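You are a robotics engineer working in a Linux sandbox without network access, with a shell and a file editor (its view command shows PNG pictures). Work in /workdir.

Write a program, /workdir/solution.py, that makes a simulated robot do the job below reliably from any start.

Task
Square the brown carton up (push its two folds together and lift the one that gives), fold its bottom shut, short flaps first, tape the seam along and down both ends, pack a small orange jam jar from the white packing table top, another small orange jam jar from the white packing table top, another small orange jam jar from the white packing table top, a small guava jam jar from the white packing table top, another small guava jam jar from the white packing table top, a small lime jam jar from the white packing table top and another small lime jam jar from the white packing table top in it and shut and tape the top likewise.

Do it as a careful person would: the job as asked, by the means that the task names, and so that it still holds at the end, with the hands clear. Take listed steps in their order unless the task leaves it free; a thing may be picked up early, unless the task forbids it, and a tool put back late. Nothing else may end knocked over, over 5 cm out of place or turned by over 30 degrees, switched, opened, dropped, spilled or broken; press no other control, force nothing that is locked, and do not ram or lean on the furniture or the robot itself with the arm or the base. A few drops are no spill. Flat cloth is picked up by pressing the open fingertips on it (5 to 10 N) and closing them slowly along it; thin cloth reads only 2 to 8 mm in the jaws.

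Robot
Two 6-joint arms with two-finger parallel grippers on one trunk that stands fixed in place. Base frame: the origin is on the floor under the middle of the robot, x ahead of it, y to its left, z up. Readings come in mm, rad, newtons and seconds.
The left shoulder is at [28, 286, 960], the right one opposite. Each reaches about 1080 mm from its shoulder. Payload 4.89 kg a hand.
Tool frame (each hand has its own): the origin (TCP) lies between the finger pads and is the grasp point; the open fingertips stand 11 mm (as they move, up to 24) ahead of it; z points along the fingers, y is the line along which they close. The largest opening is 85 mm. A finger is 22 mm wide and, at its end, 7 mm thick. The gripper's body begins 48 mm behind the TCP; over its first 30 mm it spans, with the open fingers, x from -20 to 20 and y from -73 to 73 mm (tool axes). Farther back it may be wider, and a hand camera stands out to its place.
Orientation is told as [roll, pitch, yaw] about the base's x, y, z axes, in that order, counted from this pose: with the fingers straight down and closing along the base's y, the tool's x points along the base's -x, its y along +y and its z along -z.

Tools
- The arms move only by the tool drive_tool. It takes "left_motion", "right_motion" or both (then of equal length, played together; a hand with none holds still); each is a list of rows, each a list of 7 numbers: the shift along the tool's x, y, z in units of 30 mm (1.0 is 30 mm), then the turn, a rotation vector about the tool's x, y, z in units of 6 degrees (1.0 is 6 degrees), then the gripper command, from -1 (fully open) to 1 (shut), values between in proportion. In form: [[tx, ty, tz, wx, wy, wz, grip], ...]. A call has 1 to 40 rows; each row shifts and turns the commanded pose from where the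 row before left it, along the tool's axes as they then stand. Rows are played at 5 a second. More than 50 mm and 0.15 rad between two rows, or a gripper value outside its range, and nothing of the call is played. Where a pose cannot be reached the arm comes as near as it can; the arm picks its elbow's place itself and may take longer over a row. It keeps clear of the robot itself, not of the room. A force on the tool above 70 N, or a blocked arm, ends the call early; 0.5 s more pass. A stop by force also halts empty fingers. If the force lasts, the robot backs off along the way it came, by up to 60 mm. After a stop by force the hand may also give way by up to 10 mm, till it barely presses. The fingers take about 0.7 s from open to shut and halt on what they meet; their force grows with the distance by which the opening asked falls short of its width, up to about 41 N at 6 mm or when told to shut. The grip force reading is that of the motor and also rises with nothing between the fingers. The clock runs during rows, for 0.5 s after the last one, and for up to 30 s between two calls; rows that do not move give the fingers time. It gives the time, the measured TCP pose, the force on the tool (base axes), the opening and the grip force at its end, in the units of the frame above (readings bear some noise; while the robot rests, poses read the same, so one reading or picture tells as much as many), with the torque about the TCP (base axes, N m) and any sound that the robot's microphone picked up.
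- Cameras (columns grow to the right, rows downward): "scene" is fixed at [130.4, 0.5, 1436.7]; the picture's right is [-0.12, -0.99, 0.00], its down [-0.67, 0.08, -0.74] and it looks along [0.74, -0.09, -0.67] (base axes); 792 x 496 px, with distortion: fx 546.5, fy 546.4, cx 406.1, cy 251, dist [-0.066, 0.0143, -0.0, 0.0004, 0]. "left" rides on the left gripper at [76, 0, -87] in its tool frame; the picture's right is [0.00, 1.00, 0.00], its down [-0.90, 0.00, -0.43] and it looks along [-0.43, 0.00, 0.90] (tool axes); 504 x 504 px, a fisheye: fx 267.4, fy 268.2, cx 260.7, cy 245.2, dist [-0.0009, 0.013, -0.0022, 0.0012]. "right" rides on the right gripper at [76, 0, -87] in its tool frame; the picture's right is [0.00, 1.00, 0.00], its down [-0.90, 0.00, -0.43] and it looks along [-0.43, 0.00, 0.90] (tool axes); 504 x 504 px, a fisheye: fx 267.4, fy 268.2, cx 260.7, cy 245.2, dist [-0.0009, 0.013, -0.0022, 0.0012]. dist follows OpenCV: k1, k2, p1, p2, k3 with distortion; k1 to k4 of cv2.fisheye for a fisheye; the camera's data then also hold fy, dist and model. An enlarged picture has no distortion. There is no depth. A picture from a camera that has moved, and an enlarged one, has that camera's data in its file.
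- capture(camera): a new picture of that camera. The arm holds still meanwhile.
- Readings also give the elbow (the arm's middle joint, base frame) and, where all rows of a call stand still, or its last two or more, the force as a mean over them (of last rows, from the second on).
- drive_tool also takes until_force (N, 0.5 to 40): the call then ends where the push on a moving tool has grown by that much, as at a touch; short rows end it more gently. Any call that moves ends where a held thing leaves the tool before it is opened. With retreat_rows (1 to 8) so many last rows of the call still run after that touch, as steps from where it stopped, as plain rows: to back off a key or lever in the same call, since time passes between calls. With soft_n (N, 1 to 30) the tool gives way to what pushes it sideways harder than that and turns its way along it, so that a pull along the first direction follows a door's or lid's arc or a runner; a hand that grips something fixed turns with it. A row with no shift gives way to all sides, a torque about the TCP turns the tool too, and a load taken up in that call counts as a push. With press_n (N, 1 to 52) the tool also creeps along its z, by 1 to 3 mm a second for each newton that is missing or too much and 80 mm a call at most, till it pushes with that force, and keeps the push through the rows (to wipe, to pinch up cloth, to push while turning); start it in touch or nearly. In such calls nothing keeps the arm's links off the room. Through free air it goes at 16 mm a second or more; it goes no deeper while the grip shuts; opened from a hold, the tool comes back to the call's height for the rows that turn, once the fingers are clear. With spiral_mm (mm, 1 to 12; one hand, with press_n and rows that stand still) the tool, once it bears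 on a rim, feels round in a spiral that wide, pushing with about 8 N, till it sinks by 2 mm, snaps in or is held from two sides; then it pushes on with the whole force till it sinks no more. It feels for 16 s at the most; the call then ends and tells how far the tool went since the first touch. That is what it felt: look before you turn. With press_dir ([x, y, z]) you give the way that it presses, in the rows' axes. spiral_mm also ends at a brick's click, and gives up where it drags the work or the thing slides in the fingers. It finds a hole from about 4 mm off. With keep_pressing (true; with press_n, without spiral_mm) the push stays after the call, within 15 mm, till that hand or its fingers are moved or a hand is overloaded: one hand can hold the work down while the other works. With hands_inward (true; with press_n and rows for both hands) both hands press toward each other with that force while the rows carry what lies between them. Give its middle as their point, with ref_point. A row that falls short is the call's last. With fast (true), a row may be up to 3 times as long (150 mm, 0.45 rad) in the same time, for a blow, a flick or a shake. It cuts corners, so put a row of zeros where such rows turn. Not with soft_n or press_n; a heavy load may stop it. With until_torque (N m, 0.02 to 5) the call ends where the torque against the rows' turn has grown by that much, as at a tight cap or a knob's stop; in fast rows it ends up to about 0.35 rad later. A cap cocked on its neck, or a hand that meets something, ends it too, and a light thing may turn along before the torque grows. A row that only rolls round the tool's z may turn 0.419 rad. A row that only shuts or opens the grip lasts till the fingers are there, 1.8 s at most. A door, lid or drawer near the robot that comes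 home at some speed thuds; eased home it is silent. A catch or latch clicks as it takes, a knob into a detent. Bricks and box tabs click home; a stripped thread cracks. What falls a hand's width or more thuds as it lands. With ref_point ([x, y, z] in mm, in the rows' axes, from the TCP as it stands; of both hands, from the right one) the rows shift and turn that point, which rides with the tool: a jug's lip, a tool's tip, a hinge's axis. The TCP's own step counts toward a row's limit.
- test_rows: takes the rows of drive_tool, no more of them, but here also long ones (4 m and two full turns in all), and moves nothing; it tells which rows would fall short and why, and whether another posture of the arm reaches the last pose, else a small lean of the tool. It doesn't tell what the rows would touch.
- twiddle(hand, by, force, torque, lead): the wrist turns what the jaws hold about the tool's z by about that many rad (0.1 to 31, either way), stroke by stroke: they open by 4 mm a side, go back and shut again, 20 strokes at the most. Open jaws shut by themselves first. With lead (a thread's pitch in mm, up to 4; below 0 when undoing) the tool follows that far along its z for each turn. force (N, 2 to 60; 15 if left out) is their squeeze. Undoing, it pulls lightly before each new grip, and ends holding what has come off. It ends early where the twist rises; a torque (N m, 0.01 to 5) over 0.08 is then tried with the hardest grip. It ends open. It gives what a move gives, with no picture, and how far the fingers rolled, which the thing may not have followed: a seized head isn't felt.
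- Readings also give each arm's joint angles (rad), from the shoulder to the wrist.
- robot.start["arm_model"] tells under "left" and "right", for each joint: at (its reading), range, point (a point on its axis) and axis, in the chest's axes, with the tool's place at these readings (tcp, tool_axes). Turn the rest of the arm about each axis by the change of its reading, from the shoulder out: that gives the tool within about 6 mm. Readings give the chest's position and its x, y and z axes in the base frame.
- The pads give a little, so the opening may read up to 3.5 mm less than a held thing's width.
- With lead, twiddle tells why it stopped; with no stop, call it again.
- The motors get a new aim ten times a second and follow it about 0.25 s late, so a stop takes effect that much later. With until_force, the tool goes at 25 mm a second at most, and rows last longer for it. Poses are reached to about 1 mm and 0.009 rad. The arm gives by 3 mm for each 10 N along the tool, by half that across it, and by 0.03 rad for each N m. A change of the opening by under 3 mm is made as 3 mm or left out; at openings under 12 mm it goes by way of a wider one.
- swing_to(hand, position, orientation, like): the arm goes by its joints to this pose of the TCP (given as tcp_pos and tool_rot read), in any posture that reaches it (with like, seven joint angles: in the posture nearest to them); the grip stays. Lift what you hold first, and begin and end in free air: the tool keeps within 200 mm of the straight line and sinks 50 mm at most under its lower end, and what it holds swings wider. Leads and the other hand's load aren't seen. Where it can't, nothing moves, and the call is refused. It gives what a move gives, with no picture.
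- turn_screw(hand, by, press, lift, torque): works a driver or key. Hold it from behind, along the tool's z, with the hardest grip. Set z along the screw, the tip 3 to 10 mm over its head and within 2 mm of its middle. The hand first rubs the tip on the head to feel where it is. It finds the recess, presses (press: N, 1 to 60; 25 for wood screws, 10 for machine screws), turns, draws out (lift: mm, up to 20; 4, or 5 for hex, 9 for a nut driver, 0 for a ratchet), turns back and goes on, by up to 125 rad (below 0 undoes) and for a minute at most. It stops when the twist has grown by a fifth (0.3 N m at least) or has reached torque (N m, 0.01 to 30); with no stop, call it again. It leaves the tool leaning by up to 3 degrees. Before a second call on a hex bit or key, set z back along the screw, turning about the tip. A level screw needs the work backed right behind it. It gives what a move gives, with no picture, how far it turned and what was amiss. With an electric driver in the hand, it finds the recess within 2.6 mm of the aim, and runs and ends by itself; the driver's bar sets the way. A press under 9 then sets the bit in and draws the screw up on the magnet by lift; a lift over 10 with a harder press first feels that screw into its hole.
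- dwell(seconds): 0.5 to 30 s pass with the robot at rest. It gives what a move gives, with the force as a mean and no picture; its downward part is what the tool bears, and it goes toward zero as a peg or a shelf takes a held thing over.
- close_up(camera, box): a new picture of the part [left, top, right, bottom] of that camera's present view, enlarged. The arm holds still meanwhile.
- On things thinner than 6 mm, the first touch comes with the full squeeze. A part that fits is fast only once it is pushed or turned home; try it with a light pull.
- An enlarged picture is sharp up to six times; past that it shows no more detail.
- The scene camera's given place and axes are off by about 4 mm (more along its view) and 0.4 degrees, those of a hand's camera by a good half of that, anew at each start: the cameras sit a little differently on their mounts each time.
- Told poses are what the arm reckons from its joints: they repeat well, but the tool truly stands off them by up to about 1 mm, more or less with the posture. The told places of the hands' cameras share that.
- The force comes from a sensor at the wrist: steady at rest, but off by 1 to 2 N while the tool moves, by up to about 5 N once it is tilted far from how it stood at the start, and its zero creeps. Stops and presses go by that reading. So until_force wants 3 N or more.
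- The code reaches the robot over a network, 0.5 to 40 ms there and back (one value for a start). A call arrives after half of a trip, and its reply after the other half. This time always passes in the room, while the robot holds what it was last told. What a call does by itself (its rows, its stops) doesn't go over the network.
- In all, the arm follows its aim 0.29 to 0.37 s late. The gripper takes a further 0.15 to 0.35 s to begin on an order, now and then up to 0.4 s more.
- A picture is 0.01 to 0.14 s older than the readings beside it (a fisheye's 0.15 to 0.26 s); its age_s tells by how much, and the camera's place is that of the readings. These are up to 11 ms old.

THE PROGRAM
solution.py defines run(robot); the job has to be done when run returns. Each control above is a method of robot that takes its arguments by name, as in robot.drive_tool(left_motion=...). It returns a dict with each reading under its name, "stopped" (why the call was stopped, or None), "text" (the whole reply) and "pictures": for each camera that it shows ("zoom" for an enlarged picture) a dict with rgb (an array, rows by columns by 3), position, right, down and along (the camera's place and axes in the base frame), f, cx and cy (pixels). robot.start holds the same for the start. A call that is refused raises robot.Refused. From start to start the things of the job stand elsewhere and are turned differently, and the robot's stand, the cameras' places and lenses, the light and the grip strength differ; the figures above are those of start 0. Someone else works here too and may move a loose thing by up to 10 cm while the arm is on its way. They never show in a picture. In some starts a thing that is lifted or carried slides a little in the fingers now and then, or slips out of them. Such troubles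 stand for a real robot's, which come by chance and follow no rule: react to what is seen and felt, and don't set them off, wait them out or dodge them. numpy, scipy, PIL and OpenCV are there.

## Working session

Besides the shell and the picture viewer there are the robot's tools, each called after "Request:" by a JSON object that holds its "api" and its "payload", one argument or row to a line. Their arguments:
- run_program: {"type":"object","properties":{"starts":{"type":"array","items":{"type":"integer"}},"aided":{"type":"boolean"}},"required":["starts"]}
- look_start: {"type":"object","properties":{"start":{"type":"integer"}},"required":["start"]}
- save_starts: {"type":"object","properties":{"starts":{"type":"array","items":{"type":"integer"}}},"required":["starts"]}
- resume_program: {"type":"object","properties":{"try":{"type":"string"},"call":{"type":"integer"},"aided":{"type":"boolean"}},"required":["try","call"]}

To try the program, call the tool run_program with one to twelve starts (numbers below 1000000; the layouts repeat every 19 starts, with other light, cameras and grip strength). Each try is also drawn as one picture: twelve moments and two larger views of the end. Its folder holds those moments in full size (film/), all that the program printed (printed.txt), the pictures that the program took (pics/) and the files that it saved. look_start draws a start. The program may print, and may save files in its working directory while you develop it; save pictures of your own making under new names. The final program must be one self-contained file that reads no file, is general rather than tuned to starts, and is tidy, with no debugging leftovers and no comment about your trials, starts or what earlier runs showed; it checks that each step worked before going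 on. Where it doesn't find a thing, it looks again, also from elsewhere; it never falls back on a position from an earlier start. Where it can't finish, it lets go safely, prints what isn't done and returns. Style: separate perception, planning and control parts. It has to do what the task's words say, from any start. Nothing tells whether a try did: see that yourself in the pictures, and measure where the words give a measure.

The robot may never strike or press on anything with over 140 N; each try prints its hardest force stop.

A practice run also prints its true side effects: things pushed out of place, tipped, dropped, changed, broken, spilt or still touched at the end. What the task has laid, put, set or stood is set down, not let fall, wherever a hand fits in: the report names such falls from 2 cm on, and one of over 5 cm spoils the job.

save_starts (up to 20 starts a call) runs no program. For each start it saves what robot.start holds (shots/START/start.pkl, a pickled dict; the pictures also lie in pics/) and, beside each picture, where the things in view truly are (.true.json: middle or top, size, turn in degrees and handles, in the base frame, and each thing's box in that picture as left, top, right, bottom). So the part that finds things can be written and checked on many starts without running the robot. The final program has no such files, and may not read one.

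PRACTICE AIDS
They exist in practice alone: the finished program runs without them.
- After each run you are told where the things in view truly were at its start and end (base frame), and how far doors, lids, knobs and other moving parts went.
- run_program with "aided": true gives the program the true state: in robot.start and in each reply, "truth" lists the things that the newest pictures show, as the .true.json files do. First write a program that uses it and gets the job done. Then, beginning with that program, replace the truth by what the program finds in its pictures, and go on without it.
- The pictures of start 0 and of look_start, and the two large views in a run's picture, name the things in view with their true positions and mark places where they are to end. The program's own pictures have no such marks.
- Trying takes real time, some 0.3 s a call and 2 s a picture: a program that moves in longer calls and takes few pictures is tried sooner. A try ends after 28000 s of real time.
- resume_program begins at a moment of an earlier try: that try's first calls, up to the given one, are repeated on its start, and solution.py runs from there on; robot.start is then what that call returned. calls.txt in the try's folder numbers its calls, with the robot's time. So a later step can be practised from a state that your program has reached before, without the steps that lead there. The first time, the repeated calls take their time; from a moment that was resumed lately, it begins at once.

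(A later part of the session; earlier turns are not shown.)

View /workdir/view/m.png

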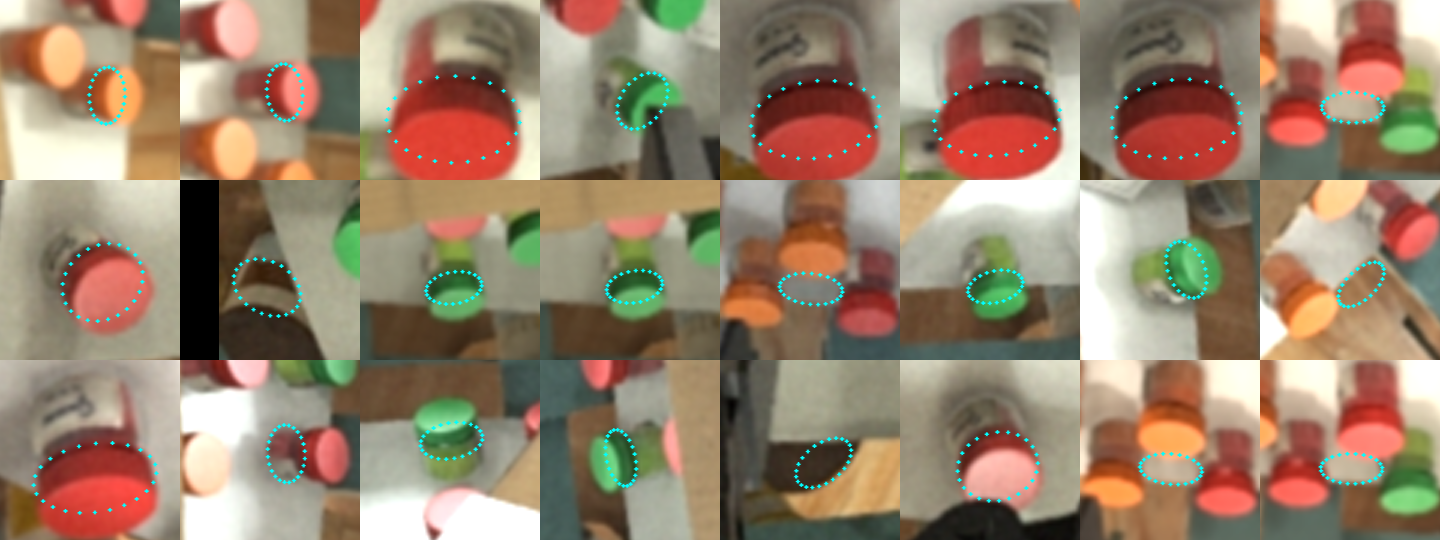

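```bash
cd /workdir && wc -l src/* && ls dev && cat go build
```

```text
     6 src/head.txt
   112 src/p0_geometry.py
   113 src/p1_model.py
   148 src/p2_room.py
   141 src/p3_things.py
   397 src/p4_plans.py
   160 src/p4b_layout.py
   265 src/p5a_views.py
   264 src/p5b_find.py
   124 src/p5c_scene.py
   161 src/p6_control.py
    97 src/p6b_mover.py
   488 src/p7_job.py
  2476 total
__pycache__
chk.py
devkit.py
ed.py
final.py
kin.py
layouts.py
lib.py
ov.py
rect.py
steps.py
t_aside.py
t_c.py
t_cal.py
t_cart.py
t_col.py
t_feas.py
t_feas2.py
t_hand.py
t_jar.py
t_jars.py
t_jars2.py
t_jstat.py
t_k.py
t_kinds.py
t_l.py
t_l2.py
t_l3.py
t_lay.py
t_leaf.py
t_m.py
t_model.py
t_mount.py
t_pick.py
t_prof.py
t_self.py
t_show.py
t_start.py
t_tab2.py
t_table.py
t_tape.py
t_tape2.py
t_v.py
tablefit.py
tf.pkl
#!/bin/bash
# go until [rundir call]  -> writes the dev stub
if [ -n "$2" ]; then R=",resume=('$2',$3)"; fi
cat > /workdir/solution.py <<P
import sys; sys.path.insert(0,'/workdir/dev')
from final import *
def run(robot): DevJob(robot$R).go($1)
P
#!/bin/bash
# writes the self-contained solution.py from src/
cd /workdir
{ cat src/head.txt; cat src/p*.py; } > solution.py
python -c "import solution" && wc -l solution.py
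```

```bash
cd /workdir && cat src/head.txt src/p0_geometry.py src/p1_model.py src/p2_room.py
```

```text
"""Square a flat carton up, fold and tape its bottom, pack seven jam jars in it, and fold and tape its top.

The parts, in order: geometry and models; planning (room, motions, layout); perception; control; the job.
Nothing is taken for granted about where things are: the table is found first, and its frame is the work frame.
"""

import contextlib
import copy
import dataclasses
import functools
import itertools
import re

import cv2
import numpy as np
from scipy.optimize import least_squares
from scipy.spatial.transform import Rotation

HANDS = ('left', 'right')
OTHER = {'left': 'right', 'right': 'left'}
DOWN = np.diag([-1.0, 1.0, -1.0])
UP = np.array([0.0, 0.0, 1.0])


class Trouble(Exception):
    """A step could not be done, or did not hold up to its check."""


# ----------------------------------------------------------------------------
# Geometry: poses are 4 x 4 matrices, lengths in mm, angles in degrees
# ----------------------------------------------------------------------------

def vec(*v):
    return np.array(v, float)


def unit(v):
    v = np.asarray(v, float)
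    return v / np.linalg.norm(v, axis=-1, keepdims=True)


def sin(a):
    return np.sin(np.radians(a))


def cos(a):
    return np.cos(np.radians(a))


def rx(a):
    return np.array([[1, 0, 0], [0, cos(a), -sin(a)], [0, sin(a), cos(a)]])


def ry(a):
    return np.array([[cos(a), 0, sin(a)], [0, 1, 0], [-sin(a), 0, cos(a)]])


def rz(a):
    return np.array([[cos(a), -sin(a), 0], [sin(a), cos(a), 0], [0, 0, 1]])


def pose(p=(0, 0, 0), R=None):
    M = np.eye(4)
    M[:3, 3] = p
    if R is not None:
        M[:3, :3] = R
    return M


def shift(x=0.0, y=0.0, z=0.0):
    return pose((x, y, z))


def turn(R):
    return pose(R=R)


def inv(M):
    return pose(-M[:3, :3].T @ M[:3, 3], M[:3, :3].T)


def apply(M, points):
    return np.asarray(points, float) @ M[:3, :3].T + M[:3, 3]


def heading(M):
    return np.degrees(np.arctan2(M[1, 0], M[0, 0]))


def wrap(a, period=360.0):
    return (a + period / 2) % period - period / 2


def rotvec(R):
    return Rotation.from_matrix(R).as_rotvec()


def blend(a, b, s):
    step = Rotation.from_rotvec(s * rotvec(a[:3, :3].T @ b[:3, :3])).as_matrix()
    return pose(a[:3, 3] * (1 - s) + b[:3, 3] * s, a[:3, :3] @ step)


def aim_tool(p, z, x):
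    """Tool pose at p with its fingers along z and its camera side toward x."""
    z = unit(z)
    x = unit(np.asarray(x, float) - z * (z @ x))
    return pose(p, np.c_[x, np.cross(z, x), z])


def segment_gap(a, b, c, d):
    """Distance between the segments a-b and c-d, over any leading axes."""
    u, v, w = b - a, d - c, a - c
    uu, uv, vv = (u * u).sum(-1) + 1e-9, (u * v).sum(-1), (v * v).sum(-1) + 1e-9
    uw, vw = (u * w).sum(-1), (v * w).sum(-1)
    s = np.clip((uv * vw - vv * uw) / (uu * vv - uv * uv + 1e-9), 0, 1)
    t = np.clip((uv * s + vw) / vv, 0, 1)
    s = np.clip((uv * t - uw) / uu, 0, 1)
    return np.linalg.norm(w + s[..., None] * u - t[..., None] * v, axis=-1)


# ----------------------------------------------------------------------------
# The robot's own shape and joints
# ----------------------------------------------------------------------------

FINGER = 11.0
CAMERA_AT = vec(76, 0, -87)
CAMERA_AXES = np.c_[[0, 1, 0], [-0.9035, 0, -0.4286], [-0.4286, 0, 0.9035]]


def tip_length(gap):
    """How far the fingertips stand ahead of the grasp point at this opening."""
    return float(np.interp(gap, [0, 30, 45, 60, 85], [24, 23.7, 22.3, 19, 11]))


class Solid:
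    """A convex obstacle, bounded by planes."""

    def __init__(self, frame, low, high, cuts=()):
        planes = [(-np.eye(3)[i], -low[i]) for i in range(3)] + [(np.eye(3)[i], high[i]) for i in range(3)]
        planes += [(unit(n), unit(n) @ p) for n, p in cuts]
        self.normals = np.array([frame[:3, :3] @ n for n, _ in planes])
        self.offsets = np.array([d for _, d in planes]) + self.normals @ frame[:3, 3]

    def distance(self, points):
        d = points @ self.normals.T - self.offsets
        return np.maximum(d.max(-1), np.linalg.norm(np.maximum(d[..., :6], 0), axis=-1))


class Arm:
    """Joints and bounding capsules of one arm; poses are given in the work frame."""

    UPPER, FORE, SIDE, DROP, TOOL = 425.0, 392.0, 134.0, 100.0, 242.0
    LIMITS = np.array([[-2.967, 2.967], [-1.658, 1.954], [0.035, 2.862], [-1.152, 4.764], [0.0, 2.967],
                       [-3.054, 3.054]])
    LINK_RADII = [62, 60, 52, 58, 42, 41, 41, 40]
    HAND = [((0, -48, -62), (0, 48, -62), 23), ((40, 0, -110), (83, 0, -96), 19), ((-38, 0, -88), (-38, 0, -105), 19)]
    FIRST_MOVING = 4
    SELF_PAIRS = np.array([(a, b) for a in range(5, 13) for b in range(3)] + [(a, 4) for a in range(8, 13)] + [(4, 0)])

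    def __init__(self, hand, chest):
        self.sign = 1.0 if hand == 'left' else -1.0
        self.chest = chest
        self.root = vec(60, 420 * self.sign, 0)
        self.beam = Solid(chest, (-120, -555, -260), (160, 555, -162))
        self.mast = Solid(chest, (-120, -20, -162), (-80, 20, 560))

    @property
    def place(self):
        return apply(self.chest, self.root)

    def joints(self, poses):
        """Joint angles for tool poses, and by how many mm each pose lies out of reach."""
        M, s = inv(self.chest) @ np.asarray(poses), self.sign
        t = M[:, :3, 2]
        W = M[:, :3, 3] - self.TOOL * t - self.root
        r = np.hypot(W[:, 0], W[:, 1])
        az = np.arctan2(W[:, 1], W[:, 0]) + s * np.arcsin(np.minimum(1, self.SIDE / r))
        d, a = np.c_[np.cos(az), np.sin(az), 0 * az], np.c_[-np.sin(az), np.cos(az), 0 * az]
        q5 = np.arccos(np.clip(-s * (t * a).sum(1), -1, 1))
        ps = np.arctan2((t * d).sum(1), t[:, 2]) - np.pi / 2
        e = np.sin(ps)[:, None] * d + np.cos(ps)[:, None] * UP
        P = W - self.DROP * e
        x, z = (P * d).sum(1), P[:, 2]
        q3 = np.arccos(np.clip((x * x + z * z - self.UPPER ** 2 - self.FORE ** 2) / (2 * self.UPPER * self.FORE), -1, 1))
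        q2 = np.arctan2(x, z) - np.arctan2(self.FORE * np.sin(q3), self.UPPER + self.FORE * np.cos(q3))
        q4 = (q2 + q3 + np.pi / 2 - ps + 1.3) % (2 * np.pi) - 1.3
        q6 = np.arctan2(-s * (t * np.cross(-e, M[:, :3, 0])).sum(1), -(e * M[:, :3, 0]).sum(1))
        beyond = np.maximum(np.hypot(x, z) - self.UPPER - self.FORE, self.SIDE + 40 - r)
        return np.c_[-s * az, q2, q3, q4, q5, q6], beyond

    def chain(self, q):
        """Tool poses and the links' end points for rows of joint angles."""
        s, az = self.sign, -self.sign * q[:, 0]
        d, inward = np.c_[np.cos(az), np.sin(az), 0 * az], -s * np.c_[-np.sin(az), np.cos(az), 0 * az]

        def ray(angle):
            return np.sin(angle)[:, None] * d + np.cos(angle)[:, None] * UP

        B = self.root + 0 * d
        E = B + self.UPPER * ray(q[:, 1])
        W1 = E + self.FORE * ray(q[:, 1] + q[:, 2])
        ps = q[:, 1] + q[:, 2] - q[:, 3] + np.pi / 2
        e = ray(ps)
        t = np.sin(q[:, 4:5]) * ray(ps + np.pi / 2) + np.cos(q[:, 4:5]) * inward
        W2 = W1 + self.SIDE * inward
        W = W2 + self.DROP * e
        x = -e * np.cos(q[:, 5:6]) + s * np.cross(t, e) * np.sin(q[:, 5:6])
        M = np.tile(np.eye(4), (len(q), 1, 1))
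        M[:, :3] = np.stack([x, np.cross(t, x), t, W + self.TOOL * t], -1)
        links = np.array([(B - 130 * UP, B), (B, B + 150 * inward), (B + 138 * inward, E + 138 * inward),
                          (E + 150 * inward, E), (E + 7 * inward, W1 + 7 * inward), (W1 - 10 * inward, W2),
                          (W2 - 20 * e, W), (W - 20 * t, W + 122 * t)])
        return self.chest @ M, apply(self.chest, links.transpose(2, 0, 1, 3))

    def capsules(self, q, gap, held=()):
        """End points and radii: eight links, three parts of the hand, two fingers, then what is held."""
        M, links = self.chain(q)
        fingers = [((0, k * (gap / 2 + 4), tip_length(gap) - 9), (0, k * (gap / 4 + 26), -40), 9) for k in (1, -1)]
        parts = self.HAND + fingers + list(held)
        ends = np.array([p[:2] for p in parts], float)
        hand = np.einsum('nij,ckj->ncki', M[:, :3, :3], ends) + M[:, None, None, :3, 3]
        return np.concatenate([links, hand], 1), np.array(self.LINK_RADII + [p[2] for p in parts], float)

    def own_margin(self, q, ends, radii):
        """Room in mm before the arm meets itself, its stand, a joint's end or a stretched wrist."""
        a, b = self.SELF_PAIRS.T
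        body = segment_gap(ends[:, a, 0], ends[:, a, 1], ends[:, b, 0], ends[:, b, 1]) - radii[a] - radii[b]
        beam = self.beam.distance(ends[:, 5:]).min(-1) - radii[5:]
        mast = self.mast.distance(ends[:, 2:]).min(-1) - radii[2:]
        limit = np.minimum(q - self.LIMITS[:, 0], self.LIMITS[:, 1] - q).min(1)
        return np.min([body.min(1) - 33, beam.min(1) - 22, mast.min(1) - 35, 250 * (limit - 0.04), 250 * (q[:, 4] - 0.25)], 0)


# ----------------------------------------------------------------------------
# Planning: the room that a motion has, and routes through free air
# ----------------------------------------------------------------------------

class Plan:
    """Named strokes of one hand or both; its first stroke is a start in free air."""

    def __init__(self, gaps, touch=(), held=None, **notes):
        self.gaps, self.touch, self.held, self.notes, self.strokes = gaps, touch, held or {}, notes, []

    def add(self, name, paths, **pace):
        self.strokes.append((name, {h: np.reshape(p, (-1, 4, 4)) for h, p in paths.items()}, pace))
        return self

    @property
    def start(self):
        return {h: p[0] for h, p in self.strokes[0][1].items()}

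    def beside(self, other):
        """This plan played together with a plan of the same strokes for the other hand."""
        plan = Plan({**self.gaps, **other.gaps}, self.touch, **self.notes)
        plan.strokes = [(name, {**a, **b}, pace) for (name, a, pace), (_, b, _) in zip(self.strokes, other.strokes)]
        return plan

    def until(self, name):
        """This plan without what comes after the stroke of that name."""
        plan = Plan(self.gaps, self.touch, self.held, **self.notes)
        plan.strokes = self.strokes[:1 + [stroke[0] for stroke in self.strokes].index(name)]
        return plan

    def frames(self):
        """The poses of the hands at every waypoint."""
        rows = {h: [p] for h, p in self.start.items()}
        for _, paths, _ in self.strokes[1:]:
            for i in range(max(map(len, paths.values()))):
                for h, row in rows.items():
                    row.append(paths[h][min(i, len(paths[h]) - 1)] if h in paths else row[-1])
        return {h: np.array(row) for h, row in rows.items()}


class Room:
    """What the arms have to keep clear of; margins are mm beyond the least clearance."""

    AMPLE = 15.0
    ALONG = np.linspace(0, 1, 7)[:, None]
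    FIRST_HAND, FIRST_FINGER = 7, 11
    LINK_PAD, HAND_PAD = 12.0, 8.0

    def __init__(self, chest):
        self.solids = {}
        self.place_robot(chest)

    def place_robot(self, chest):
        self.chest, self.arms = chest, {h: Arm(h, chest) for h in HANDS}

    def margins(self, joints, gaps, held, touch=(), others=None):
        """Margin at every row of joint angles; hands and what they hold may meet the solids in touch.

        With 'hand' in touch, the hands may come within a few mm of each other.
        others gives the joint angles and opening of a hand that stands still."""
        found, shapes = [], []
        for h, q in joints.items():
            arm = self.arms[h]
            ends, radii = arm.capsules(q, gaps[h], held.get(h, ()))
            found.append(arm.own_margin(q, ends, radii))
            radii = self.padded(radii)
            shapes.append((ends, radii))
            points = ends[:, :, :1] + self.ALONG * (ends[:, :, 1:] - ends[:, :, :1])
            for name, solids in self.solids.items():
                last = None if name not in touch else self.FIRST_FINGER if name == 'table' else self.FIRST_HAND
                parts = slice(arm.FIRST_MOVING, last)
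                found += [(solid.distance(points[:, parts]).min(-1) - radii[parts]).min(-1) for solid in solids]
        for h, (q, gap) in (others or {}).items():
            if h not in joints:
                ends, radii = self.arms[h].capsules(q[None], gap, held.get(h, ()))
                shapes.append((ends, self.padded(radii)))
        if len(shapes) == 2:
            (a, ra), (b, rb) = shapes
            apart = segment_gap(a[:, :, None, 0], a[:, :, None, 1], b[:, None, :, 0], b[:, None, :, 1]) - ra[:, None] - rb
            if 'hand' in touch:
                hands = apart[:, self.FIRST_HAND:, self.FIRST_HAND:]
                hands[:] = 6 * (hands + 2 * self.HAND_PAD)
            found.append(apart.min((1, 2)))
        return np.min(found, 0)

    def padded(self, radii):
        return radii + np.where(np.arange(len(radii)) < self.FIRST_HAND, self.LINK_PAD, self.HAND_PAD)

    def without(self, *names):
        room = copy.copy(self)
        room.solids = {name: solids for name, solids in self.solids.items() if name not in names}
        return room

    def clearance(self, points):
        """The margin of points of the carton from the other things on and round the table."""
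        solids = itertools.chain(*self.without('table', 'carton').solids.values())
        return min(solid.distance(points).min() for solid in solids) - 5

    def margin(self, plan, place=None, others=None):
        """The least margin of a plan, moved to place if that is given."""
        joints, least = {}, np.inf
        for h, poses in plan.frames.items():
            joints[h], beyond = self.arms[h].joints(poses if place is None else place @ poses)
            least = min(least, -beyond.max() - 5)
            if np.abs(np.diff(joints[h], axis=0)).max(initial=0) > 2.0:
                return -500.0
        return least if least < -20 else min(least, self.margins(joints, plan.gaps, plan.held, plan.touch, others).min())

    def best(self, plans, place=None, others=None):
        """The first plan with ample margin, else the one with the most; and that margin."""
        choice, most = None, -np.inf
        for plan in plans:
            margin = self.margin(plan, place, others)
            if margin > most:
                choice, most = plan, margin
            if most >= self.AMPLE:
                break
        return choice, min(most, self.AMPLE)

    def route(self, start, goal, gaps, held, others, seed=0):
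        """Joint paths through free air from start to goal, or None; with a seed, not the straight way."""
        ends = self.margins({h: np.array([start[h], goal[h]]) for h in goal}, gaps, held, (), others)
        chance = np.random.default_rng(seed)
        for attempt in range(20 * seed, 400):
            spread = min(30.0 + 3 * attempt, 260.0) if attempt else 0.0
            knots = {h: self.detour(h, start[h], goal[h], spread, chance) for h in goal}
            steps = np.max([np.abs(np.diff(k, axis=0)) @ (30, 30, 20, 12, 10, 4) for k in knots.values()], 0)
            at = np.r_[0, np.cumsum(steps + 0.1)]
            samples = np.linspace(0, at[-1], int(at[-1]) + 2)
            path = {h: np.array([np.interp(samples, at, k[:, j]) for j in range(6)]).T for h, k in knots.items()}
            wanted = np.min([ends[0] - 3 + 3 * samples, ends[1] - 3 + 3 * samples[::-1], 0 * samples + 10], 0)
            if (self.margins(path, gaps, held, (), others) >= wanted).all():
                return path
        return None

    def detour(self, hand, start, goal, spread, chance):
        """Four knots from start to goal; the inner two lie off the straight way by about spread, mostly higher."""
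        if not spread:
            return np.linspace(start, goal, 4)
        arm = self.arms[hand]
        inner = start + np.sort(np.clip(chance.uniform(-0.4, 1.4, 2), 0, 1))[:, None] * (goal - start)
        poses = arm.chain(inner)[0]
        poses[:, :3, 3] += spread * (chance.normal(size=(2, 3)) * (0.4, 0.4, 0.3) + (0, 0, 0.7))
        inner[:, :5] = arm.joints(poses)[0][:, :5]
        return np.vstack([start, inner, goal])
```

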